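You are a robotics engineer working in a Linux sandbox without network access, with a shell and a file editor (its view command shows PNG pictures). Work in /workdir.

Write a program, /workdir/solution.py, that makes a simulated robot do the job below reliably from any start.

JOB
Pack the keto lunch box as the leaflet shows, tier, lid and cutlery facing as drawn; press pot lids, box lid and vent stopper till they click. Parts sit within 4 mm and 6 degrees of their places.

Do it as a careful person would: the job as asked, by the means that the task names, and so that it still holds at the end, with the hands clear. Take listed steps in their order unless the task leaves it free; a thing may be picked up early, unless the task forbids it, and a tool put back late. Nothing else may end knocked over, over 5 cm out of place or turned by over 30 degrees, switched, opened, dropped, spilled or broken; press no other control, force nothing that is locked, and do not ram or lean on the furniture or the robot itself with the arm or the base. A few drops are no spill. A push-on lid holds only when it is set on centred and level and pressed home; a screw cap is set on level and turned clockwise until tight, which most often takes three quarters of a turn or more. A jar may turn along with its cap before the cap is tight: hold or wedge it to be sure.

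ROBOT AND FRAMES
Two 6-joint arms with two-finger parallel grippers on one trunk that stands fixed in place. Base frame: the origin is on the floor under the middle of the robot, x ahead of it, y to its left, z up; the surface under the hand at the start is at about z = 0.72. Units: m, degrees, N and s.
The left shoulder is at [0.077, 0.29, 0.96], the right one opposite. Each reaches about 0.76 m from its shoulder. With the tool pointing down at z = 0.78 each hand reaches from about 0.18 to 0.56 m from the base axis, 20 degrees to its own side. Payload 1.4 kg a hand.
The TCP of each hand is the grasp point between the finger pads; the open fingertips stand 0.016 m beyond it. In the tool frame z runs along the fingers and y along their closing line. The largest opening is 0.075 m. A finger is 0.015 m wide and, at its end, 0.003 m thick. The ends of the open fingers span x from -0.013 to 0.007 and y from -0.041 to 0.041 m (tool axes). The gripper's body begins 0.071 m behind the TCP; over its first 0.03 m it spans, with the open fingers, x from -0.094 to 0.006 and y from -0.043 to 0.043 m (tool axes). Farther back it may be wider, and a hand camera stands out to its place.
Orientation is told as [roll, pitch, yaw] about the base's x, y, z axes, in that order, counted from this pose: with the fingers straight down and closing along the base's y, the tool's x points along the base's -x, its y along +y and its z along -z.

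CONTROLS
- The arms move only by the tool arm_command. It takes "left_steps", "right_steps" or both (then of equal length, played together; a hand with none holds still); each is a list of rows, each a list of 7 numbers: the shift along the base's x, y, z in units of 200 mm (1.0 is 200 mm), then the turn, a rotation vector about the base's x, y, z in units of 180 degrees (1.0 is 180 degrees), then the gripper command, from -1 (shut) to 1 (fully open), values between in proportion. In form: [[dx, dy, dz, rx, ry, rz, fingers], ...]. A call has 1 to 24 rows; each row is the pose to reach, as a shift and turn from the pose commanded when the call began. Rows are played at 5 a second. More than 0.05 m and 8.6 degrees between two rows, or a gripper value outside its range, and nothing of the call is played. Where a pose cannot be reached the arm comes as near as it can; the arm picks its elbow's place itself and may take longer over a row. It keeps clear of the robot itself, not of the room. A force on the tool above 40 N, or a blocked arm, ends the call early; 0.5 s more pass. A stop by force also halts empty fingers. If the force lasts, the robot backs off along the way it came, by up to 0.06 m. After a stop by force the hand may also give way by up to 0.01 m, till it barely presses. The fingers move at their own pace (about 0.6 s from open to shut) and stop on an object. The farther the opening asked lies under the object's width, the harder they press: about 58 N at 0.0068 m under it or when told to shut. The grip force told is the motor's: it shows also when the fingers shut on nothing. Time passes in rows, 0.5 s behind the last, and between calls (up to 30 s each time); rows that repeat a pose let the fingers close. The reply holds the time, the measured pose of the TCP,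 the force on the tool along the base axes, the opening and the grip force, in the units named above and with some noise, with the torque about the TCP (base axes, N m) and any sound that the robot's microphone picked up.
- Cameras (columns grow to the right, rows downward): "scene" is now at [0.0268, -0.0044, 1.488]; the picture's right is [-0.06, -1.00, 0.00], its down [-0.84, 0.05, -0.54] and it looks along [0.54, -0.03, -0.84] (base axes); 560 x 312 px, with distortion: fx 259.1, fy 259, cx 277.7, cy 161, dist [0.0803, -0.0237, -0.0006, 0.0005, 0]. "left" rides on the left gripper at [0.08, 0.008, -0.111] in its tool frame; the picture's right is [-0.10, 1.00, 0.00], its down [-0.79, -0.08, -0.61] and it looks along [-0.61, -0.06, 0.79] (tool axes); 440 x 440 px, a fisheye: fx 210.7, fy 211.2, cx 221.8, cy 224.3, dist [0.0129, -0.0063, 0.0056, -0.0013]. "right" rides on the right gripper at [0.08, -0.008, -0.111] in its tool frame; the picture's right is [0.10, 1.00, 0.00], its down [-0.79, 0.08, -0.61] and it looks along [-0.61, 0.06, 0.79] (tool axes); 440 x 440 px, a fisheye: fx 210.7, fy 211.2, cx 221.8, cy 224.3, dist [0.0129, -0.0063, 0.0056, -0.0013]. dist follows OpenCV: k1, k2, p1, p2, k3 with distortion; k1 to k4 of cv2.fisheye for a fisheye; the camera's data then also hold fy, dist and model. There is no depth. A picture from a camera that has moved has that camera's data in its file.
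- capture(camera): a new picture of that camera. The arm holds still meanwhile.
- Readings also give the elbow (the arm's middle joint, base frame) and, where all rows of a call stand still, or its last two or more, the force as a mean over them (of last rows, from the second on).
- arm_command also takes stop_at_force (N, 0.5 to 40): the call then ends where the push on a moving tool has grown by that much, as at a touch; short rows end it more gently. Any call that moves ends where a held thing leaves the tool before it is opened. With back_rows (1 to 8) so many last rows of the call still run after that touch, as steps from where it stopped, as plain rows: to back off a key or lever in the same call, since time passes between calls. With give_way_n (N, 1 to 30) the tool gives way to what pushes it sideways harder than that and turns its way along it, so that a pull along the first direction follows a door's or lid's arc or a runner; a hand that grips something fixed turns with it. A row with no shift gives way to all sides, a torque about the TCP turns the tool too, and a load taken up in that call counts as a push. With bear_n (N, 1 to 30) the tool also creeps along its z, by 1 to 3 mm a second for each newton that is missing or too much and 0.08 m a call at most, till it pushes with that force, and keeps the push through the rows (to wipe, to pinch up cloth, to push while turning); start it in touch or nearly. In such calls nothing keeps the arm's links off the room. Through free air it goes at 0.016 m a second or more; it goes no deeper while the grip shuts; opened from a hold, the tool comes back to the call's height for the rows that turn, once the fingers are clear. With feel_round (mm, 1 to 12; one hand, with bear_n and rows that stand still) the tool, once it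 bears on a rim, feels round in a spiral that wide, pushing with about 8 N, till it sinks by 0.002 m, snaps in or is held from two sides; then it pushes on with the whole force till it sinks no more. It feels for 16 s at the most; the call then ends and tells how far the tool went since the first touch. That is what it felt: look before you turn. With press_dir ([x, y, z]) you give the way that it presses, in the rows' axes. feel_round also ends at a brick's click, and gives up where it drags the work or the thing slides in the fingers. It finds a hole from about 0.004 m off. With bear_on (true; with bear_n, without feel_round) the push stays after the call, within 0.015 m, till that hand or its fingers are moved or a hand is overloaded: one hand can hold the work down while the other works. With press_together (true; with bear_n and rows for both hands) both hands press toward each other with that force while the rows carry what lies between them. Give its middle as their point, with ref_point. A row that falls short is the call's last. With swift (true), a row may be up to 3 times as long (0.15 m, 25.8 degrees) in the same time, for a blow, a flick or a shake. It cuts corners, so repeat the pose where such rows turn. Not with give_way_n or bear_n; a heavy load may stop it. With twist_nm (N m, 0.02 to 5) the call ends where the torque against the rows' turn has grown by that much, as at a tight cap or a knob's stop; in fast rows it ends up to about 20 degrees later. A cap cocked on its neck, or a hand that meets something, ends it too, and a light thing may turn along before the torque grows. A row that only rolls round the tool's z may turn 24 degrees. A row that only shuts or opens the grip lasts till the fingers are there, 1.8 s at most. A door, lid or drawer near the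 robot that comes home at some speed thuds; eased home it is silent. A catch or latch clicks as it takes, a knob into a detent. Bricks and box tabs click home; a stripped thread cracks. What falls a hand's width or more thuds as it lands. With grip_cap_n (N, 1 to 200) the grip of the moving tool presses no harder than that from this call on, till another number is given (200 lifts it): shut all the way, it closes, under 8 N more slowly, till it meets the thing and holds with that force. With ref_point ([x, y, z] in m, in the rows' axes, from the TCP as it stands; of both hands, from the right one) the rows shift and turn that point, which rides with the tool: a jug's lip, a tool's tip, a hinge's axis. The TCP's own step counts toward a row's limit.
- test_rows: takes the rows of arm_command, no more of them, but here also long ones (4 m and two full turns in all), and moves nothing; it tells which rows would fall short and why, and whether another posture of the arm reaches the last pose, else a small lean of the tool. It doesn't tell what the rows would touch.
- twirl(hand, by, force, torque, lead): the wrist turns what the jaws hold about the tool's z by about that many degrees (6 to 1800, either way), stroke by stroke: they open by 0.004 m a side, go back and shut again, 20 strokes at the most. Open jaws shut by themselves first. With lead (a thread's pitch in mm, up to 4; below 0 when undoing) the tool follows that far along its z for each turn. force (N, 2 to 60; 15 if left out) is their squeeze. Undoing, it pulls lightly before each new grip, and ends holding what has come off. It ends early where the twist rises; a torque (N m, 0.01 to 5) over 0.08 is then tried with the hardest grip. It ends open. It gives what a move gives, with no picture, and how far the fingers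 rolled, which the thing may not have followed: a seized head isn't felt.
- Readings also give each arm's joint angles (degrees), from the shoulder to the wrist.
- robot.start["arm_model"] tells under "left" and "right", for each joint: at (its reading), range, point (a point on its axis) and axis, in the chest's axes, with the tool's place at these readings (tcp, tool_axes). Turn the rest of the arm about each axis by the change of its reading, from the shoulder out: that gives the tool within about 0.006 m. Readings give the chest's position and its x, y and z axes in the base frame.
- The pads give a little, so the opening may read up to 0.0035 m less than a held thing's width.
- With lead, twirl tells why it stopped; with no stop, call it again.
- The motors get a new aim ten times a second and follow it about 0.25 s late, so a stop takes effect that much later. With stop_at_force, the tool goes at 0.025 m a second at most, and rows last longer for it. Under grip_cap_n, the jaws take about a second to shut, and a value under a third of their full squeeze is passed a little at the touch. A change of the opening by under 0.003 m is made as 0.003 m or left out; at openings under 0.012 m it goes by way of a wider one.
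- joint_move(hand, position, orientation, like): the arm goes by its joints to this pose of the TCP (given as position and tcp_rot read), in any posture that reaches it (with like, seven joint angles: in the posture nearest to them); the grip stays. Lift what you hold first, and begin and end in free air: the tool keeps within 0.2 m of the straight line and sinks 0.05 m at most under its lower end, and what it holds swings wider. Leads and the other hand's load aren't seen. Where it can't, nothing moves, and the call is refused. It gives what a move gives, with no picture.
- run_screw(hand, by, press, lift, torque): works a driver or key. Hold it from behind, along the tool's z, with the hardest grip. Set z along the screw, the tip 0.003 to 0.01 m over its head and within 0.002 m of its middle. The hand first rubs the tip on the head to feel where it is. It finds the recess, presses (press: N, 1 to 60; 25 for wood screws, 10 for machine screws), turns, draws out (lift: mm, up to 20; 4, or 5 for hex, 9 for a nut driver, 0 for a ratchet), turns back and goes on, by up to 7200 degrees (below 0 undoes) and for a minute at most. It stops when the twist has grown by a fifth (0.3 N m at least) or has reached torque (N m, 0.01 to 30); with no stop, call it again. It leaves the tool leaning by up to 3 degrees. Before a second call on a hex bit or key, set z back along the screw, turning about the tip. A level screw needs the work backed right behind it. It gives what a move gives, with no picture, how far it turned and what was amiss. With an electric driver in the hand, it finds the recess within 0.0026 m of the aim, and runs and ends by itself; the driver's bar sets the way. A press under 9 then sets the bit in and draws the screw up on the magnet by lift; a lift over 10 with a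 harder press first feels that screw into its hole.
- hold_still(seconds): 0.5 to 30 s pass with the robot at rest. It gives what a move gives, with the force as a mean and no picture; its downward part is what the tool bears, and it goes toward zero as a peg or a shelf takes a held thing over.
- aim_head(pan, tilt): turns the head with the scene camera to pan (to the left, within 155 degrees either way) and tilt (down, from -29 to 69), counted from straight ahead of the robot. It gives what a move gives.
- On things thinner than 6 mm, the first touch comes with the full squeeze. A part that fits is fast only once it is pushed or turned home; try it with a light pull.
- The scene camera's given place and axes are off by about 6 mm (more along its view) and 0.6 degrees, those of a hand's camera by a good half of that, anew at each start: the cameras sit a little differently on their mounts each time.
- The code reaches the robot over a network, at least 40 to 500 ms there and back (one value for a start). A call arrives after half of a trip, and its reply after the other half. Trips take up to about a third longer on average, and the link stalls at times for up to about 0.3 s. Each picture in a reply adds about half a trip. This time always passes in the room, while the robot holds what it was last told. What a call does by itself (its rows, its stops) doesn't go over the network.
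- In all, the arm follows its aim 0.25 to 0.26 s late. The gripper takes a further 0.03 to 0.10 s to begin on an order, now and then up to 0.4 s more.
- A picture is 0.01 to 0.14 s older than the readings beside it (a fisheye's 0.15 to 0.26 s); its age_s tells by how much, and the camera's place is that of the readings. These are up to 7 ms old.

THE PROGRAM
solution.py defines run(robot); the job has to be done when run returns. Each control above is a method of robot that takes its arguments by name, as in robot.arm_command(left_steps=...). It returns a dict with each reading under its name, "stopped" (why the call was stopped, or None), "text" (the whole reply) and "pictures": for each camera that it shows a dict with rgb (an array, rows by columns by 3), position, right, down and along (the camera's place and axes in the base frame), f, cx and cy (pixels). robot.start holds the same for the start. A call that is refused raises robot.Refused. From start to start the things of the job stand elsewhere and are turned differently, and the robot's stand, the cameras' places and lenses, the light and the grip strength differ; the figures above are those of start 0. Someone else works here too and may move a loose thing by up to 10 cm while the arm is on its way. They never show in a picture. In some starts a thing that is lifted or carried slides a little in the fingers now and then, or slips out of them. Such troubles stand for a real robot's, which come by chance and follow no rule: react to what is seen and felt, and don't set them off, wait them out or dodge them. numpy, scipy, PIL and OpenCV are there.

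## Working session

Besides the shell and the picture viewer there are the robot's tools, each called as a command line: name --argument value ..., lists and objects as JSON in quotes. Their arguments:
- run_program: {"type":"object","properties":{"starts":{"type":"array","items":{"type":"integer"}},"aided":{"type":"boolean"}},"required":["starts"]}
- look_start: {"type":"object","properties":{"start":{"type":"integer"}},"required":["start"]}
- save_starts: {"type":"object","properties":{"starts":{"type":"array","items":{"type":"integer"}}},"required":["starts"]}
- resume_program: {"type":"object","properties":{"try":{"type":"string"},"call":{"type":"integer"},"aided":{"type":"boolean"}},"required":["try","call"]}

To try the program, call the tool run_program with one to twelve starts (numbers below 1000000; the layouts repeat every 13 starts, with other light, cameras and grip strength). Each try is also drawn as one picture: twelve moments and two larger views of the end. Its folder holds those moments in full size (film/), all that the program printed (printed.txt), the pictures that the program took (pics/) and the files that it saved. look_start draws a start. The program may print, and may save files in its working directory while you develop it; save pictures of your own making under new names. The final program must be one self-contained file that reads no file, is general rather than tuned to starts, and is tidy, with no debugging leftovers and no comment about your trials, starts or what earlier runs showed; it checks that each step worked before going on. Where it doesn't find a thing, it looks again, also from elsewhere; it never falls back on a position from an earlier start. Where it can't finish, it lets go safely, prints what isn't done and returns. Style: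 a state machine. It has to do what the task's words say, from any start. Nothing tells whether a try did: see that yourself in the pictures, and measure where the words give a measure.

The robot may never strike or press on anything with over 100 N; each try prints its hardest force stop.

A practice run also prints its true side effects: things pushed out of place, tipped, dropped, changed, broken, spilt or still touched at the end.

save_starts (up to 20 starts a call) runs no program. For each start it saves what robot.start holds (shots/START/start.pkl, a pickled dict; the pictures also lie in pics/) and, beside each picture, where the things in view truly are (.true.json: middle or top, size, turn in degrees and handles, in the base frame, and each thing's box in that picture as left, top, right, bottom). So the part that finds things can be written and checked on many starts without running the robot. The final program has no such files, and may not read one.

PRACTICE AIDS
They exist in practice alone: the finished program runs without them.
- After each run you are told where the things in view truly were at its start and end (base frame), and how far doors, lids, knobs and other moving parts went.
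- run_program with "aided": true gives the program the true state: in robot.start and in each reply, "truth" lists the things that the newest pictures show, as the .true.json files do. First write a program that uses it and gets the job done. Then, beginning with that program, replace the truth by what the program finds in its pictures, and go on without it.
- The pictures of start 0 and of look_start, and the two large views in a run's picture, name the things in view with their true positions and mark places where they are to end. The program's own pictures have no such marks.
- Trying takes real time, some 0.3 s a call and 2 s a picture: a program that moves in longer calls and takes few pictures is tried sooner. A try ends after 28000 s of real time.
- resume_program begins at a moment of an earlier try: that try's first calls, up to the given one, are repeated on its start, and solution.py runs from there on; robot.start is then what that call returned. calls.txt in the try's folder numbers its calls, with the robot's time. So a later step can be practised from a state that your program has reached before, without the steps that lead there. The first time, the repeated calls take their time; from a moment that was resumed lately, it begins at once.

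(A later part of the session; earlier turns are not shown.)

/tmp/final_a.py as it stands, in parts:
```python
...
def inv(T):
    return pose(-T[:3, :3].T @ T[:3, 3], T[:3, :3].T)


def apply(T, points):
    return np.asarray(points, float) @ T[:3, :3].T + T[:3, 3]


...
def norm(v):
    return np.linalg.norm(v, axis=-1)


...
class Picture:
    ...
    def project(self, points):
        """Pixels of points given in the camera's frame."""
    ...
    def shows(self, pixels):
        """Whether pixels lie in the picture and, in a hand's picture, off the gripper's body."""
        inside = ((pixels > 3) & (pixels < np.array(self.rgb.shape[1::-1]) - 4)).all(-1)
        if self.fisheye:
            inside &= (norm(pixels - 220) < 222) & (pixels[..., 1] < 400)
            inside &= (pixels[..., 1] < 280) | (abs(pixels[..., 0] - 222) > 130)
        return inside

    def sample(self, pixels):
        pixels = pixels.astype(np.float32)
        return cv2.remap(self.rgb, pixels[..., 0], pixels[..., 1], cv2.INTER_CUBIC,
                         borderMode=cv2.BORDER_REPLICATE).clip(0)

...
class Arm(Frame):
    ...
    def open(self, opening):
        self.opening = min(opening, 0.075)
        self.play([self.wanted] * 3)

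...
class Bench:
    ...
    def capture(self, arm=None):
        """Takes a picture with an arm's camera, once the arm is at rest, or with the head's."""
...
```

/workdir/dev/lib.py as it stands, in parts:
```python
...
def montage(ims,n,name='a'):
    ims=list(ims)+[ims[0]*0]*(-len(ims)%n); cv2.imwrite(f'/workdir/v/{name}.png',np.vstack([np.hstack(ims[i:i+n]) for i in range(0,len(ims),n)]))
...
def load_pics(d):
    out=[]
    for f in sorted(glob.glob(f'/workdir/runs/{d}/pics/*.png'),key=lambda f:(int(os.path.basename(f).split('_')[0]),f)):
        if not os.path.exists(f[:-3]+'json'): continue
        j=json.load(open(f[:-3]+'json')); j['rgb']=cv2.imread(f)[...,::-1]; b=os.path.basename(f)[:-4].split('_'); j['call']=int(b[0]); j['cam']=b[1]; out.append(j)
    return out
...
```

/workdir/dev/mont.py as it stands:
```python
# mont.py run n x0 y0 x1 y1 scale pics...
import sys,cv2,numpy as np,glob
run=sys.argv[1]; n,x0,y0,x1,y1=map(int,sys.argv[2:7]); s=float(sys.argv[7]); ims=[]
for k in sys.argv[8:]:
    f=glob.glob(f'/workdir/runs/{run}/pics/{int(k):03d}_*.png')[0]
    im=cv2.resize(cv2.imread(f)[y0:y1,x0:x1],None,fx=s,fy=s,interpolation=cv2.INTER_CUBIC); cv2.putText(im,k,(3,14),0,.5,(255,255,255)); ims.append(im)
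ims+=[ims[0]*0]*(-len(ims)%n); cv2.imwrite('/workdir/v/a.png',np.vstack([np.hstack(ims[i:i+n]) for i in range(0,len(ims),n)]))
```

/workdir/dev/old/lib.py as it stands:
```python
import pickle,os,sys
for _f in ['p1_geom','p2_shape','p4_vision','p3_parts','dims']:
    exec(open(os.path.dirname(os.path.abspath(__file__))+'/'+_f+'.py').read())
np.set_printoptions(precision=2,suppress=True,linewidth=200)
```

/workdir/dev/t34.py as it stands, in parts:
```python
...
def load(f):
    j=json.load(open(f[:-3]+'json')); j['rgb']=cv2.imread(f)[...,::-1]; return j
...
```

View /workdir/v/a.png

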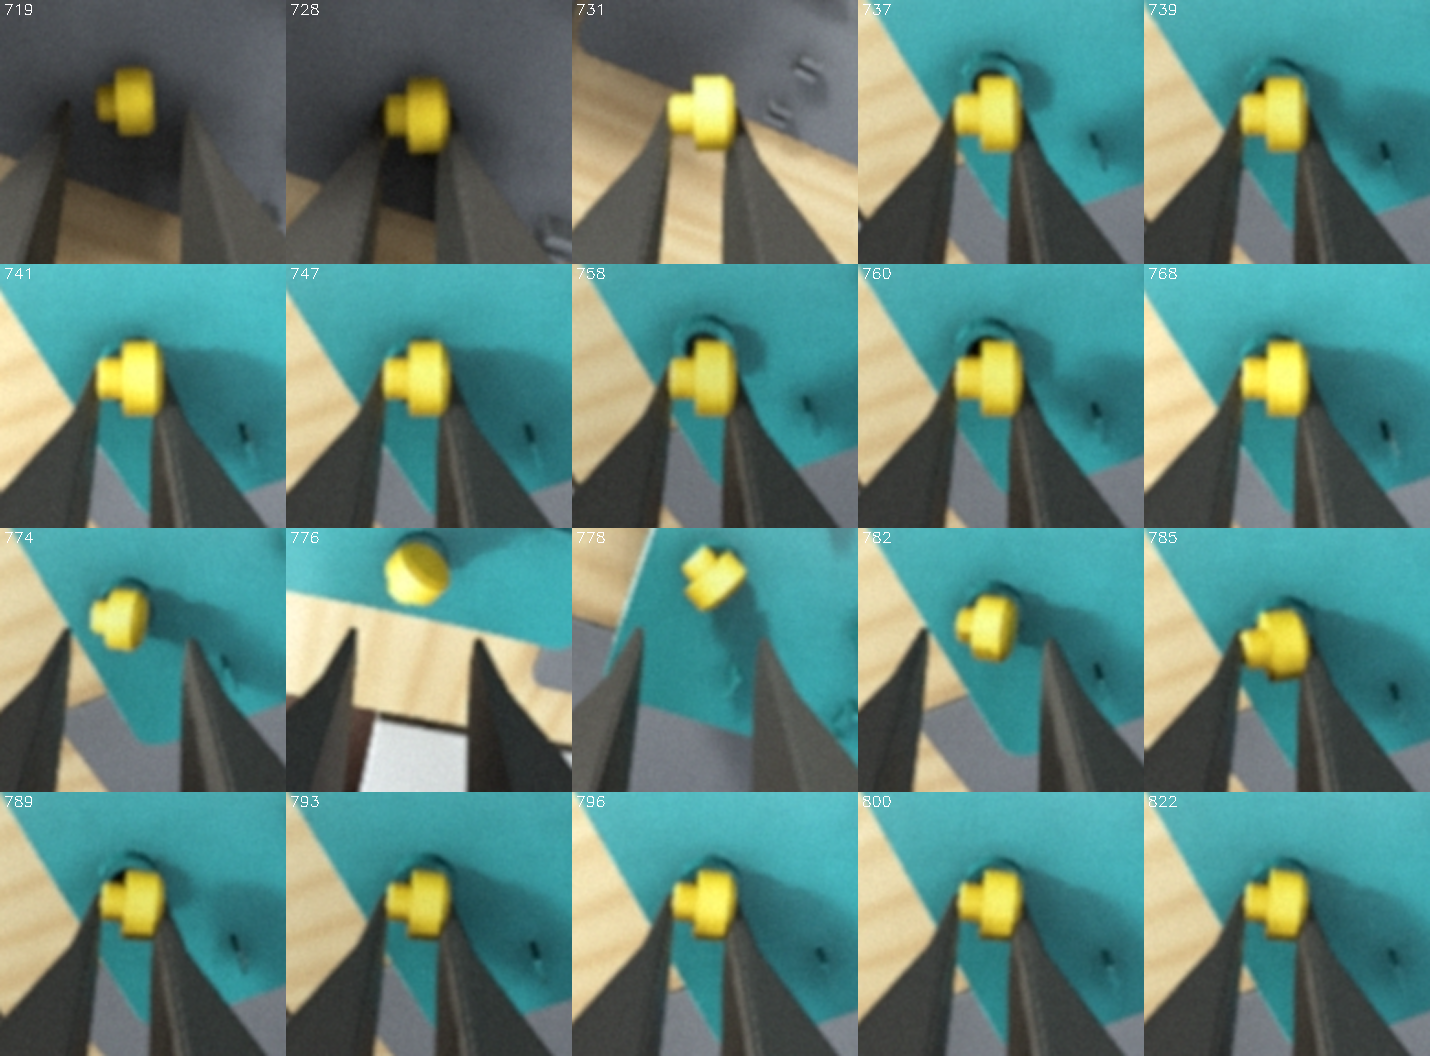

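```bash
cd /workdir && cat > dev/track.py <<'P'
# track.py run x y z half : crops round a world point in every picture that shows it from near by
exec(open('/workdir/dev/lib.py').read())
run=sys.argv[1]; P=np.array(list(map(float,sys.argv[2:5]))); half=float(sys.argv[5]); far=float(sys.argv[6]) if len(sys.argv)>6 else .36; lo,hi=(map(int,sys.argv[7:9]) if len(sys.argv)>7 else (0,9999)); ims=[]
for p in load_pics(run):
    if not lo<=p['call']<=hi: continue
    pic=Picture(p); Q=apply(inv(pic.camera),P); px=pic.project(Q)
    if Q[2]<0.05 or not pic.shows(px) or (norm(Q)>far and p['cam']!='scene'): continue
    r=half*pic.focal[0]/norm(Q); g=np.stack(np.meshgrid(np.linspace(-r,r,120),np.linspace(-r,r,120)),-1)+px
    im=np.ascontiguousarray(pic.sample(g)[...,::-1].clip(0,255).astype(np.uint8)); cv2.putText(im,str(p['call'])+p['cam'][0],(2,11),0,.4,(255,255,255)); ims.append(im)
print(len(ims)); ims=ims[::int(np.ceil(len(ims)/60))] if len(ims)>60 else ims; montage(ims,10)
P
timeout 200 python3 dev/track.py 029_start80 .4645 -.1403 .736 .07 .45 0 730
```

```text
97
```

View /workdir/v/a.png

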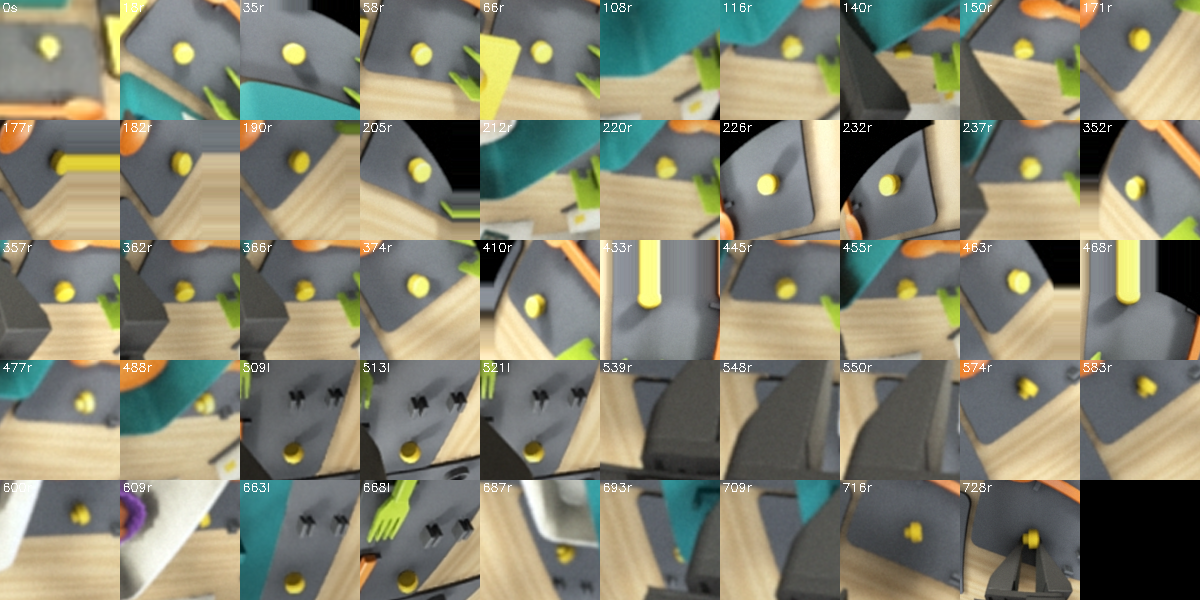

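```bash
cd /workdir && ls runs/029_start80/pics | grep png | awk -F_ '$1>=415 && $1<=490' | tr '\n' ' '; python3 - <<'P'
import glob,json,os
import numpy as np
for f in sorted(glob.glob('runs/029_start80/pics/4[2-8]*.json')):
    d=json.load(open(f)); 
    print(os.path.basename(f)[:-5],np.round(np.array(d['position'])*1e3).astype(int),np.round(d['along'],2),end=' | ')
P
python3 dev/mont.py 029_start80 4 0 0 440 400 0.8 $(ls runs/029_start80/pics | grep png | awk -F_ '$1>=455 && $1<=482{print $1}' | head -12)
```

```text
415_right.png 417_right.png 420_right.png 422_right.png 428_right.png 430_right.png 433_right.png 435_right.png 439_right.png 443_right.png 445_right.png 448_right.png 455_right.png 460_right.png 463_right.png 466_right.png 468_right.png 472_right.png 475_right.png 477_right.png 480_right.png 488_right.png 420_right [ 225 -308  897] [ 0.51  0.09 -0.86] | 422_right [ 225 -308  896] [ 0.51  0.09 -0.85] | 428_right [ 219 -309  953] [ 0.49  0.09 -0.87] | 430_right [ 242 -253  949] [ 0.42 -0.39 -0.82] | 433_right [462 -96 940] [-0.1   0.71 -0.7 ] | 435_right [462 -92 911] [-0.12  0.71 -0.7 ] | 439_right [464 -92 881] [-0.11  0.71 -0.7 ] | 443_right [ 456 -100  962] [-0.13  0.7  -0.7 ] | 445_right [ 237 -348  971] [ 0.68  0.12 -0.72] | 448_right [ 235 -349  957] [ 0.69  0.1  -0.72] | 455_right [ 235 -350  878] [ 0.69  0.11 -0.72] | 460_right [ 232 -349  933] [ 0.68  0.1  -0.73] | 463_right [ 283 -284  948] [ 0.37 -0.46 -0.81] | 466_right [478 -95 948] [ 0.05  0.7  -0.71] | 468_right [475 -94 911] [ 0.02  0.7  -0.71] | 472_right [481 -96 880] [ 0.02  0.7  -0.71] | 475_right [ 478 -100  961] [-0.    0.69 -0.72] | 477_right [ 233 -426  969] [ 0.68  0.1  -0.73] | 480_right [ 231 -427  956] [ 0.69  0.1  -0.72] | 488_right [ 231 -427  877] [ 0.69  0.1  -0.72] | 
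```

View /workdir/v/a.png

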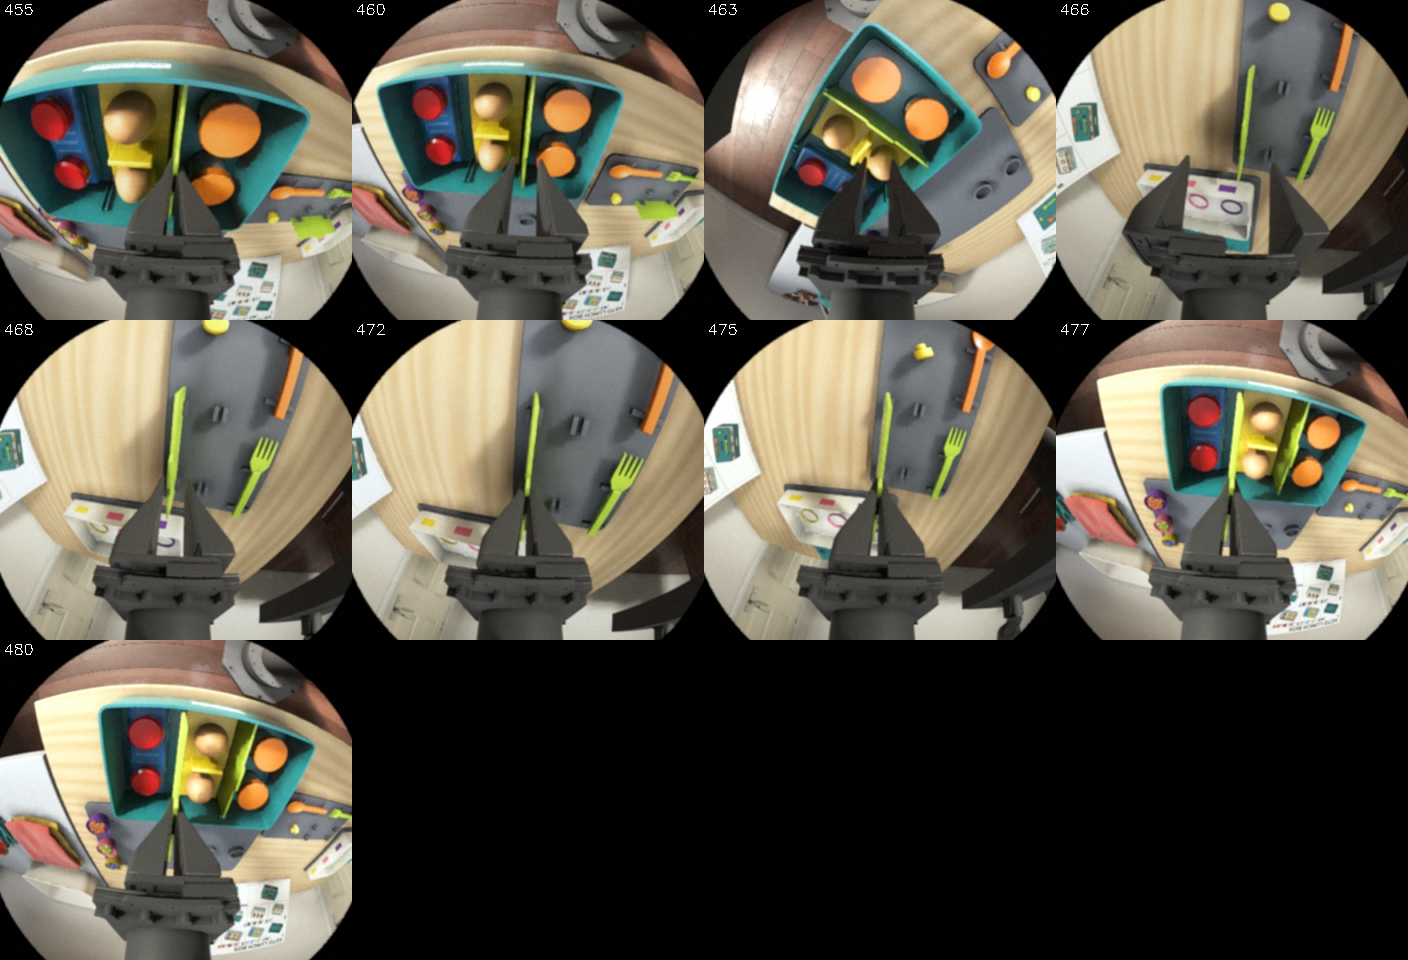

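```bash
cd /workdir && cat > dev/pc.py <<'P'
# pc.py run lo hi : picture number -> call number, with the calls between
import sys,glob,os,json,numpy as np
run=sys.argv[1]; lo,hi=map(int,sys.argv[2:4])
C=[l.split() for l in open(f'/workdir/runs/{run}/calls.txt') if l[0].isdigit()]
P=sorted((int(os.path.basename(f).split('_')[0]),f) for f in glob.glob(f'/workdir/runs/{run}/pics/*.json'))[3:]
k=0;t0=0
for c in C:
    t=float(c[1]); s=''
    if c[3]=='capture':
        n,f=P[k]; k+=1; d=json.load(open(f)); s=f'pic {n} {f[-10:-5]} {np.round(np.array(d["position"])*1e3).astype(int)}'
    if lo<=int(c[0])<=hi: print(c[0],c[1],'%.1f'%(t-t0),' '.join(c[3:]),s)
    t0=t
P
python3 dev/pc.py 029_start80 400 445 | tail -32; cat runs/029_start80/calls.txt | awk '{print $4,$5,$6,$7}' | sort | uniq -c; cat runs/029_start83/calls.txt | awk '{print $4,$5,$6,$7}' | sort | uniq -c; ls runs/029_start83/film
```

```text
414 1311.3 0.2 capture pic 468 right [475 -94 911]
415 1317.3 6.0 arm_command 
416 1322.9 5.6 arm_command 
417 1324.8 1.9 arm_command 
418 1325.1 0.3 capture pic 472 right [481 -96 880]
419 1330.9 5.8 arm_command 
420 1332.5 1.6 arm_command 
421 1332.7 0.2 capture pic 475 right [ 478 -100  961]
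422 1338.4 5.7 arm_command 
423 1338.6 0.2 capture pic 477 right [ 233 -426  969]
424 1345.3 6.7 arm_command 
425 1350.8 5.5 arm_command 
426 1351.1 0.3 capture pic 480 right [ 231 -427  956]
427 1357.8 6.7 arm_command 
428 1363.3 5.5 arm_command 
429 1368.9 5.6 arm_command 
430 1374.5 5.6 arm_command 
431 1380.1 5.6 arm_command 
432 1385.6 5.5 arm_command 
433 1385.9 0.3 capture pic 488 right [ 231 -427  877]
434 1387.8 1.9 arm_command 
435 1389.3 1.5 arm_command 
436 1394.9 5.6 arm_command 
437 1396.3 1.4 arm_command 
438 1396.5 0.2 capture pic 493 right [ 226 -423  932]
439 1402.1 5.6 arm_command 
440 1402.3 0.2 capture pic 495 right [ 297 -354  948]
441 1411.5 9.2 arm_command 
442 1415.9 4.4 arm_command 
443 1416.1 0.2 capture pic 498 _left [466 287 932]
444 1422.4 6.3 arm_command 
445 1422.6 0.2 capture pic 500 _left [469 287 892]
    579 arm_command   
    303 capture   
    581 arm_command   
    287 capture   
00_0s.png
01_74s.png
02_136s.png
03_257s.png
04_424s.png
05_654s.png
06_957s.png
07_1188s.png
08_1476s.png
09_1922s.png
10_2368s.png
11_2834s.png
```

```bash
cd /workdir && cat > dev/seq.py <<'P'
# seq.py run : compact camera track
import sys,glob,os,json,numpy as np
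run=sys.argv[1]
P=sorted((int(os.path.basename(f).split('_')[0]),f) for f in glob.glob(f'/workdir/runs/{run}/pics/*.json'))[3:]
last=None;out=[]
for n,f in P:
    p=np.array(json.load(open(f))['position'])*1e3; cam=os.path.basename(f).split('_')[1][0]
    if last is not None and cam==last[0] and np.linalg.norm(p[:2]-last[1][:2])<40: out[-1][2]+=1
    else: out.append([n,f'{cam}{p[0]:.0f},{p[1]:.0f}',1])
    last=cam,p
print(' '.join(f'{n}:{s}x{c}' for n,s,c in out if c>=3 or s[0]!='r'))
P
python3 dev/seq.py 029_start83; echo; python3 dev/seq.py 029_start85; echo; python3 dev/seq.py 029_start82
```

```text
4:s25,3x1 8:l398,373x1 11:l402,224x1 25:r517,9x4 42:r242,-310x4 60:r385,-297x4 72:r318,-279x8 111:r316,-282x8 140:r459,-352x4 148:r466,-276x4 160:r236,-440x4 177:r430,-390x4 191:r243,-321x4 208:r586,-419x7 224:r259,-240x5 239:r443,-311x4 253:r252,-379x4 270:r548,-170x4 282:r217,-378x4 297:r503,-336x4 310:r239,-414x5 333:r506,-261x5 348:r307,-317x4 362:r226,-474x7 391:r499,-388x4 404:r243,-51x4 417:r259,-23x4 430:r282,-296x6 450:r503,-437x4 461:r237,-54x4 476:r270,-9x4 487:r225,-283x4 500:l328,28x1 504:r220,-284x8 530:r232,-261x10 563:r454,-99x6 578:r237,-331x4 600:r495,-117x4 611:r216,-415x4 632:l468,285x4 644:l356,158x4 660:r364,-35x4 675:r416,-453x3 688:r363,-544x4 702:r277,-211x5 717:r436,-507x4 729:r207,-354x4 750:r501,-500x4 762:r218,-363x4 785:l442,394x4 795:l277,158x4 810:r284,-22x4 826:r339,-434x6 845:r392,-182x4 857:r256,-428x5 876:r397,-210x4 888:r386,-436x4 904:r393,-60x4 917:r295,-440x5

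3:s25,-7x1 7:l398,371x1 10:l401,225x1 23:r479,-177x7 40:r214,-507x4 57:r386,-290x4 70:r332,-286x5 87:r467,-356x5 101:r242,-444x4 120:r438,-385x4 133:r254,-321x4 150:r555,-539x4 164:r251,-248x6 182:r444,-328x4 194:r258,-381x5 214:r476,-191x4 226:r206,-380x4 241:r506,-330x4 254:r250,-417x4 272:r510,-255x4 284:r319,-332x4 301:r511,-385x4 312:r236,-52x4 326:r265,-34x4 337:r285,-300x8 364:r511,-434x4 375:r230,-55x4 389:r276,-21x4 400:r233,-289x7 423:r450,-89x4 433:r252,-342x4 455:r470,-88x5 469:r228,-422x4 491:l468,300x4 503:l359,150x4 517:r358,-45x4 533:r418,-462x4 547:r380,-588x4 563:r277,-236x5 580:r440,-505x4 592:r222,-342x4 606:r496,-518x6 623:r216,-391x4 641:l458,412x4 652:l278,156x4 667:r282,-26x4 683:r342,-446x6 702:r377,-182x3 713:r276,-443x5 732:r392,-206x4 743:r387,-451x4 763:r386,-57x4 776:r298,-451x4

4:s30,-5x1 8:l396,372x1 11:l399,216x1 23:r486,-171x4 41:r210,-512x4 58:r371,-288x4 72:r328,-295x5 89:r457,-367x4 101:r239,-442x4 129:r408,-374x4 143:r384,-245x5 171:r527,-559x4 184:r233,-251x5 199:r432,-327x4 212:r250,-378x4 228:r452,-268x4 242:r206,-379x5 262:r504,-330x4 274:r245,-445x4 290:r504,-252x4 302:r317,-344x4 319:r505,-386x4 332:r244,-53x8 357:r277,-299x4 369:l331,16x1 372:r298,-299x8 400:r393,-248x10 434:r505,-440x4 446:r244,-58x4 459:r267,-17x4 470:r224,-285x7 494:r437,-84x4 504:r244,-340x4 526:r478,-98x4 537:r229,-424x4 560:l457,302x4 571:l356,139x4 585:r342,-41x4 601:r403,-470x3 615:r365,-553x4 628:r275,-236x5 644:r432,-513x4 656:r222,-342x4 674:r498,-504x4 690:r226,-375x4 710:l447,415x4 720:l280,144x4 734:r263,-27x4 754:r288,-32x5 772:r326,-450x7 795:r381,-185x4 808:r268,-444x6 830:r381,-203x4 842:r375,-456x4 864:r378,-44x4 877:r283,-454x4
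```

```bash
cd /workdir && cat > solution.py <<'P'
def run(robot):
    print(robot.start['text'][:1500])
    def show(r):
        print([(u['name'],u['centre'],u['yaw'],u['tilt']) for u in r.get('truth') or [] if u['name'].split()[-1] in ('fork','spoon','divider','board','stopper') and u['centre'][1]>-.2])
    show(robot.capture(camera='right')); show(robot.capture(camera='scene'))
    for i in range(4):
        r=robot.arm_command(right_steps=[[0,0,.08,0,0,0,-1]]*2)
        print(r['right_position'],r['right_tcp_rot'],r['right_force'],r['right_ft_torque'],[l for l in r['text'].split('\n') if 'hear' in l or 'sound' in l])
        show(robot.capture(camera='right'))
P
```

```text
(no output)
```

resume_program --try "029_start80" --call 419 --aided true

```text
start 80: the program ran to its end; ended at 1338 s after 10 calls; force stops 0; side effects: lb divider1 is still touched; picture: runs/030_start80/film.png
truly, at the start (base frame, m): upper tier middle [0.575, 0.214, 0.752], turned 6.0 degrees; dip pot middle [0.56, -0.394, 0.748], turned -90.0 degrees; hard boiled egg middle [0.56, -0.242, 0.758], turned -90.0 degrees; hard boiled egg middle [0.56, -0.318, 0.758], turned -90.0 degrees; dip pot middle [0.56, -0.47, 0.748], turned -90.0 degrees; waxed cheese round middle [0.637, -0.242, 0.737], turned -90.0 degrees; waxed cheese round middle [0.637, -0.318, 0.737], turned -90.0 degrees; almond cup middle [0.475, -0.56, 0.742], turned -90.0 degrees; lunch fork middle [0.388, 0.028, 0.739], turned -90.0 degrees; lunch spoon middle [0.388, -0.128, 0.739], turned -90.0 degrees; divider middle [0.446, 0.002, 0.758], turned -90.0 degrees; divider middle [0.486, 0.002, 0.758], turned -90.0 degrees; ice pack middle [0.475, -0.442, 0.737], turned 0.0 degrees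; egg cradle middle [0.474, -0.28, 0.752], turned 0.0 degrees; olive cup middle [0.555, -0.56, 0.742], turned -90.0 degrees; blueberry cup middle [0.635, -0.56, 0.742], turned -90.0 degrees
truly, at the end (base frame, m): upper tier middle [0.575, 0.214, 0.752], turned 6.0 degrees; dip pot middle [0.361, -0.296, 0.744], turned -70.0 degrees; hard boiled egg middle [0.29, -0.376, 0.753], turned 11.0 degrees; hard boiled egg middle [0.363, -0.377, 0.753], turned -90.0 degrees; dip pot middle [0.29, -0.296, 0.744], turned -25.0 degrees; waxed cheese round middle [0.288, -0.456, 0.751], turned 161.0 degrees; waxed cheese round middle [0.361, -0.456, 0.751], turned -110.0 degrees; almond cup middle [0.475, -0.56, 0.742], turned -90.0 degrees; lunch fork middle [0.389, 0.028, 0.739], turned -90.0 degrees; lunch spoon middle [0.388, -0.128, 0.739], turned -90.0 degrees; divider middle [0.326, -0.336, 0.754], turned 180.0 degrees; divider middle [0.48, -0.001, 0.83], turned -91.0 degrees; ice pack middle [0.324, -0.456, 0.733], turned 90.0 degrees; egg cradle middle [0.326, -0.376, 0.748], turned -90.0 degrees; olive cup middle [0.555, -0.56, 0.742], turned -90.0 degrees; blueberry cup middle [0.635, -0.56, 0.742], turned -90.0 degrees
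t: 1330.9
left_position: [0.2522, 0.4916, 0.9818]
left_tcp_rot: [4.7, -3.8, -2.5]
left_force: [-0.6, 0.0, 0.7]
left_ft_torque: [0.0, 0.0, 0.0]
left_gripper_width: 0.075
left_finger_force: 0.0
left_joint angles: [-38.2, 1.2, 0.0, 102.6, 70.2, 91.1, -40.6]
left_elbow: [0.0799, 0.3161, 1.224]
right_position: [0.4814, -0.004, 0.7991]
right_tcp_rot: [-8.1, -6.7, 93.5]
right_force: [-1.8, -1.1, -0.6]
right_ft_torque: [0.02, -0.03, -0.02]
right_gripper_width: 0.0021
right_finger_force: 56.1
right_joint angles: [38.8, 60.0, 0.0, 55.6, 54.0, 89.2, -54.1]
right_elbow: [0.2539, -0.1441, 1.092]
right joints allow a turn about the tool's z of: [180.0, -60.0]
chest position: [0.0, -0.0001, 0.96]
chest axes: [[1.0, 0.0, 0.0], [0.0, 1.0, 0.0], [0.0, 0.0, 1.0]]
head pan, tilt: [1.1, 48.1]
[('lunch fork', [0.389, 0.028, 0.739], -90.0, 0), ('lunch spoon', [0.388, -0.128, 0.739], -90.0, 0), ('divider', [0.481, 0.0, 0.777], -91.0, 10)]
[('lunch fork', [0.389, 0.028, 0.739], -90.0, 0), ('lunch spoon', [0.388, -0.128, 0.739], -90.0, 0), ('divider', [0.481, 0.0, 0.777], -91.0, 10)]
[0.4795, -0.0062, 0.8062] [-7.2, -6.1, 93.3] [-1.1, -0.4, -1.7] [0.03, -0.03, 0.02] []
[('lunch fork', [0.389, 0.028, 0.739], -90.0, 0), ('lunch spoon', [0.388, -0.128, 0.739], -90.0, 0), ('divider', [0.479, -0.002, 0.783], -91.0, 9)]
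[0.4805, -0.0046, 0.8231] [-7.5, -6.3, 93.4] [2.8, 1.0, -3.9] [0.04, -0.08, 0.02] []
[('lunch fork', [0.389, 0.028, 0.739], -90.0, 0), ('lunch spoon', [0.388, -0.128, 0.739], -90.0, 0), ('divider', [0.48, -0.001, 0.8], -91.0, 9)]
[0.481, -0.0052, 0.8377] [-7.2, -6.1, 93.4] [0.0, 1.1, -2.5] [0.06, -0.04, -0.02] []
[('lunch fork', [0.389, 0.028, 0.739], -90.0, 0), ('lunch spoon', [0.388, -0.128, 0.739], -90.0, 0), ('divider', [0.48, -0.001, 0.815], -91.0, 9)]
[0.4807, -0.0051, 0.8526] [-7.1, -6.0, 93.4] [0.1, 1.5, -2.9] [0.01, -0.07, 0.05] []
[('lunch fork', [0.389, 0.028, 0.739], -90.0, 0), ('lunch spoon', [0.388, -0.128, 0.739], -90.0, 0), ('divider', [0.48, -0.001, 0.83], -91.0, 9)]
```

```bash
cd /workdir && ls runs/030_start80/pics | head -20; python3 - <<'P'
import cv2,glob,numpy as np
fs=sorted(glob.glob('runs/030_start80/pics/*_right.png'))
ims=[cv2.imread(f)[:300,70:400] for f in ['runs/029_start80/pics/468_right.png','runs/029_start80/pics/472_right.png']+fs[-5:]]
sc=cv2.imread(sorted(glob.glob('runs/030_start80/pics/*_scene.png'))[-1])
ims.append(cv2.resize(sc[130:230,250:360],(330,300),interpolation=cv2.INTER_CUBIC))
cv2.imwrite('v/a.png',np.vstack([np.hstack(ims[:4]),np.hstack(ims[4:8])]))
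P
grep -h -A3 "^pick 1[12]" runs/02[3467]_start*/log.txt | head -0; for r in runs/026_start5[0-5]; do awk '/^pick 1[12]/{p=1} /^align/{p=0} p' $r/log.txt | grep -o "tilt [0-9.]*/[0-9]*" | tr '\n' ' '; echo; done
```

```text
475_right.json
475_right.png
476_scene.json
476_scene.png
478_right.json
478_right.png
480_right.json
480_right.png
482_right.json
482_right.png
484_right.json
484_right.png
tilt 0.7/3 tilt 0.5/1 tilt 1.4/1 tilt 1.4/1 tilt 4.0/6 tilt 0.6/0 tilt 1.9/2 tilt 3.0/4 
tilt 1.9/3 tilt 0.6/1 tilt 1.9/2 tilt 1.2/1 tilt 3.0/3 tilt 0.7/1 tilt 1.2/1 tilt 0.8/1 
tilt 1.4/3 tilt 0.4/1 tilt 1.4/1 tilt 0.8/1 tilt 0.3/0 tilt 0.1/0 tilt 2.0/2 tilt 0.6/1 
tilt 1.7/2 tilt 0.5/1 tilt 2.1/2 tilt 0.5/3 tilt 4.3/5 tilt 0.8/1 tilt 1.7/1 tilt 0.8/1 
tilt 1.5/3 tilt 0.5/1 tilt 1.2/1 tilt 0.9/1 tilt 3.2/2 tilt 0.5/1 tilt 1.6/2 tilt 0.7/1 
```

View /workdir/v/a.png

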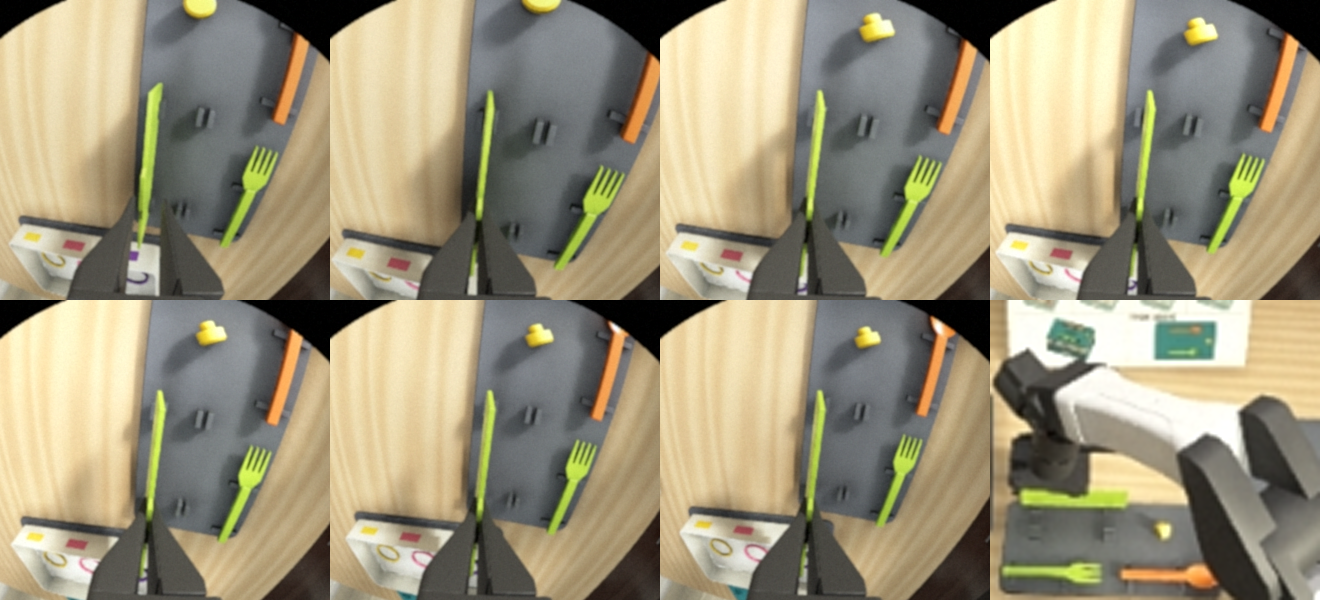

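```bash
cd /workdir && cp /tmp/final_a.py solution.py && cat > dev/inter.py <<'P'
# inter.py RUN : last look at the lower box and at the tier in each try
import sys,glob,os,json,cv2,numpy as np
ims=[]
for d in sorted(glob.glob(f'/workdir/runs/{sys.argv[1]}_start*')):
    P=sorted((int(os.path.basename(f).split('_')[0]),f) for f in glob.glob(d+'/pics/*.json'))[3:]
    J=[(n,f,json.load(open(f))) for n,f in P]
    L=[i for i,(n,f,j) in enumerate(J) if 'left' in f and n>100 and j['position'][0]>.4 and j['position'][1]>.2]
    firsts=[i for k,i in enumerate(L) if k==0 or i-L[k-1]>14][:2]
    for i in firsts:
        n,f,j=J[i-2 if i==firsts[0] else i-1]; im=cv2.imread(f[:-4]+'png')[20:290,50:390]; im=np.ascontiguousarray(im); cv2.putText(im,f'{d[-2:]}:{n}',(3,14),0,.5,(255,255,255)); ims.append(im)
for k in (0,1):
    s=ims[k::2]; s+=[s[0]*0]*(-len(s)%4); cv2.imwrite(f'/workdir/v/{"ab"[k]}.png',np.vstack([np.hstack(s[i:i+4]) for i in range(0,len(s),4)]))
P
python3 dev/inter.py 029; python3 dev/pc.py 029_start83 0 900 | awk '$4=="arm_command" && $3>0' | awk '{a[NR]=$0} END{}'; python3 dev/pc.py 029_start83 440 520 | awk '{printf "%s:%s%s ", $1,$3,($4=="capture"? "["$6" "$8 $9" "$10" "$11"]":"")}'
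```

```text
440:6.2 441:5.6 442:0.4[497 [221 -285 902]] 443:6.5 444:5.6 445:0.2[500 [32828 961] ] 446:6.3 447:5.6 448:5.6 449:0.2[504 [220 -284 906]] 450:6.5 451:0.3[506 [221 -285 902]] 452:6.5 453:5.6 454:0.3[510 [222 -285 902]] 455:6.5 456:0.3[512 [222 -286 901]] 457:6.4 458:0.3[514 [222 -287 900]] 459:6.6 460:0.3[516 [222 -286 900]] 461:6.4 462:0.3[518 [206 -283 882]] 463:1.7 464:1.0 465:2.0 466:5.6 467:1.2 468:0.3[524 [200 -283 935]] 469:4.0 470:0.3[526 [242 -242 943]] 471:6.5 472:0.3[528 [263 -345 939]] 473:7.0 474:0.3[530 [232 -261 949]] 475:6.0 476:5.7 477:0.3[533 [230 -261 908]] 478:5.9 479:1.9 480:0.3[536 [231 -261 896]] 481:5.9 482:5.6 483:5.6 484:5.6 485:0.3[542 [224 -283 905]] 486:6.5 487:0.3[544 [224 -284 895]] 488:6.2 489:0.3[546 [224 -284 892]] 490:6.6 491:0.3[548 [224 -284 891]] 492:6.4 493:0.3[550 [228 -284 889]] 494:6.3 495:0.3[552 [201 -280 867]] 496:1.8 497:0.9 498:1.9 499:5.6 500:1.4 501:0.2[558 [195 -280 932]] 502:4.2 503:0.3[560 [238 -241 944]] 504:8.5 505:2.6 506:0.2[563 [454-99 934] ] 507:6.3 508:5.7 509:0.2[567 [458-94 909] ] 510:0.4[568 [458-94 909] ] 511:5.9 512:5.6 513:2.0 514:0.2[572 [460-94 881] ] 515:5.9 516:1.6 517:0.3[575 [452 -100 961]] 518:0.3[576 [452 -100 961]] 519:5.6 520:0.3[578 [237 -331 971]] 
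```

View /workdir/v/a.png

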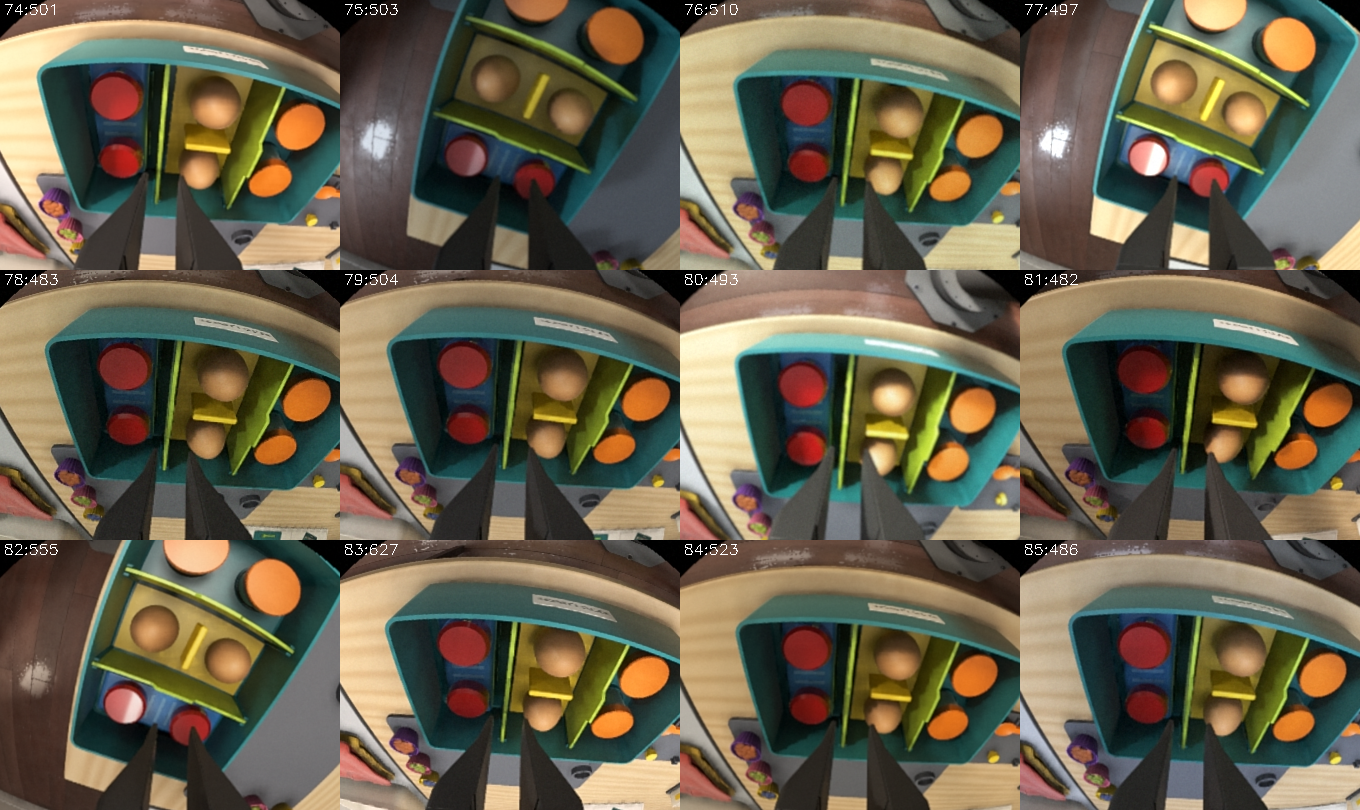

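```bash
cd /workdir && python3 dev/mont.py 029_start83 5 110 100 340 300 1.2 476 487 489 491 497 504 510 516 518 524 526 528 533 536 542 546 548 550 552 560; ls runs/029_start83/pics | grep png | awk -F_ '$1>=476 && $1<=500' | tr '\n' ' '
```

```text
476_right.png 478_right.png 482_right.png 485_right.png 487_right.png 492_right.png 494_right.png 497_right.png 500_left.png Traceback (most recent call last):
  File "/workdir/dev/mont.py", line 5, in <module>
    f=glob.glob(f'/workdir/runs/{run}/pics/{int(k):03d}_*.png')[0]
      ~~~~~~~~~~~~~~~~~~~~~~~~~~~~~~~~~~~~~~~~~~~~~~~~~~~~~~~~~^^^
IndexError: list index out of range
```

View /workdir/v/a.png

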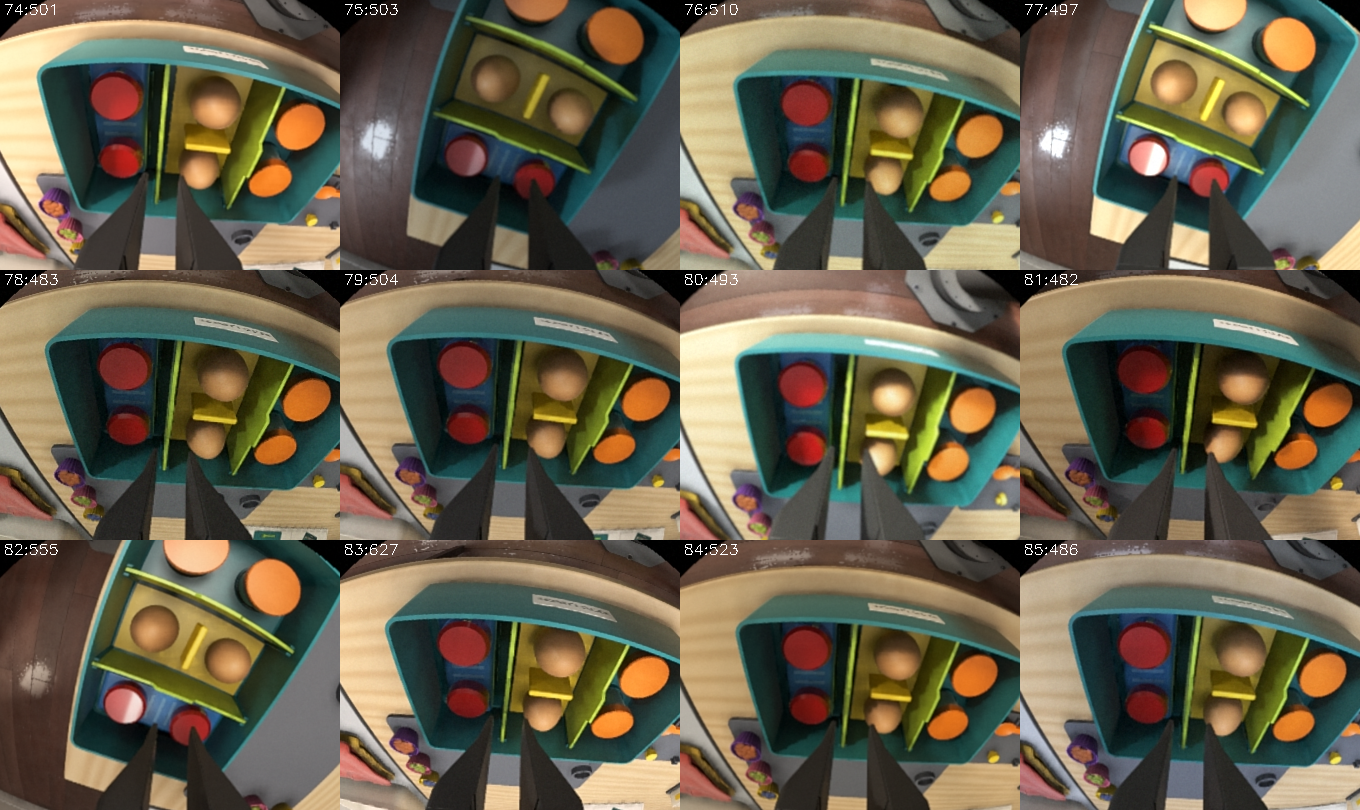

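```bash
cd /workdir && python3 dev/mont.py 029_start83 5 110 100 340 300 1.1 476 487 492 494 497 504 510 516 518 524 526 528 533 536 542 546 548 550 552 560
```

```text
(no output)
```

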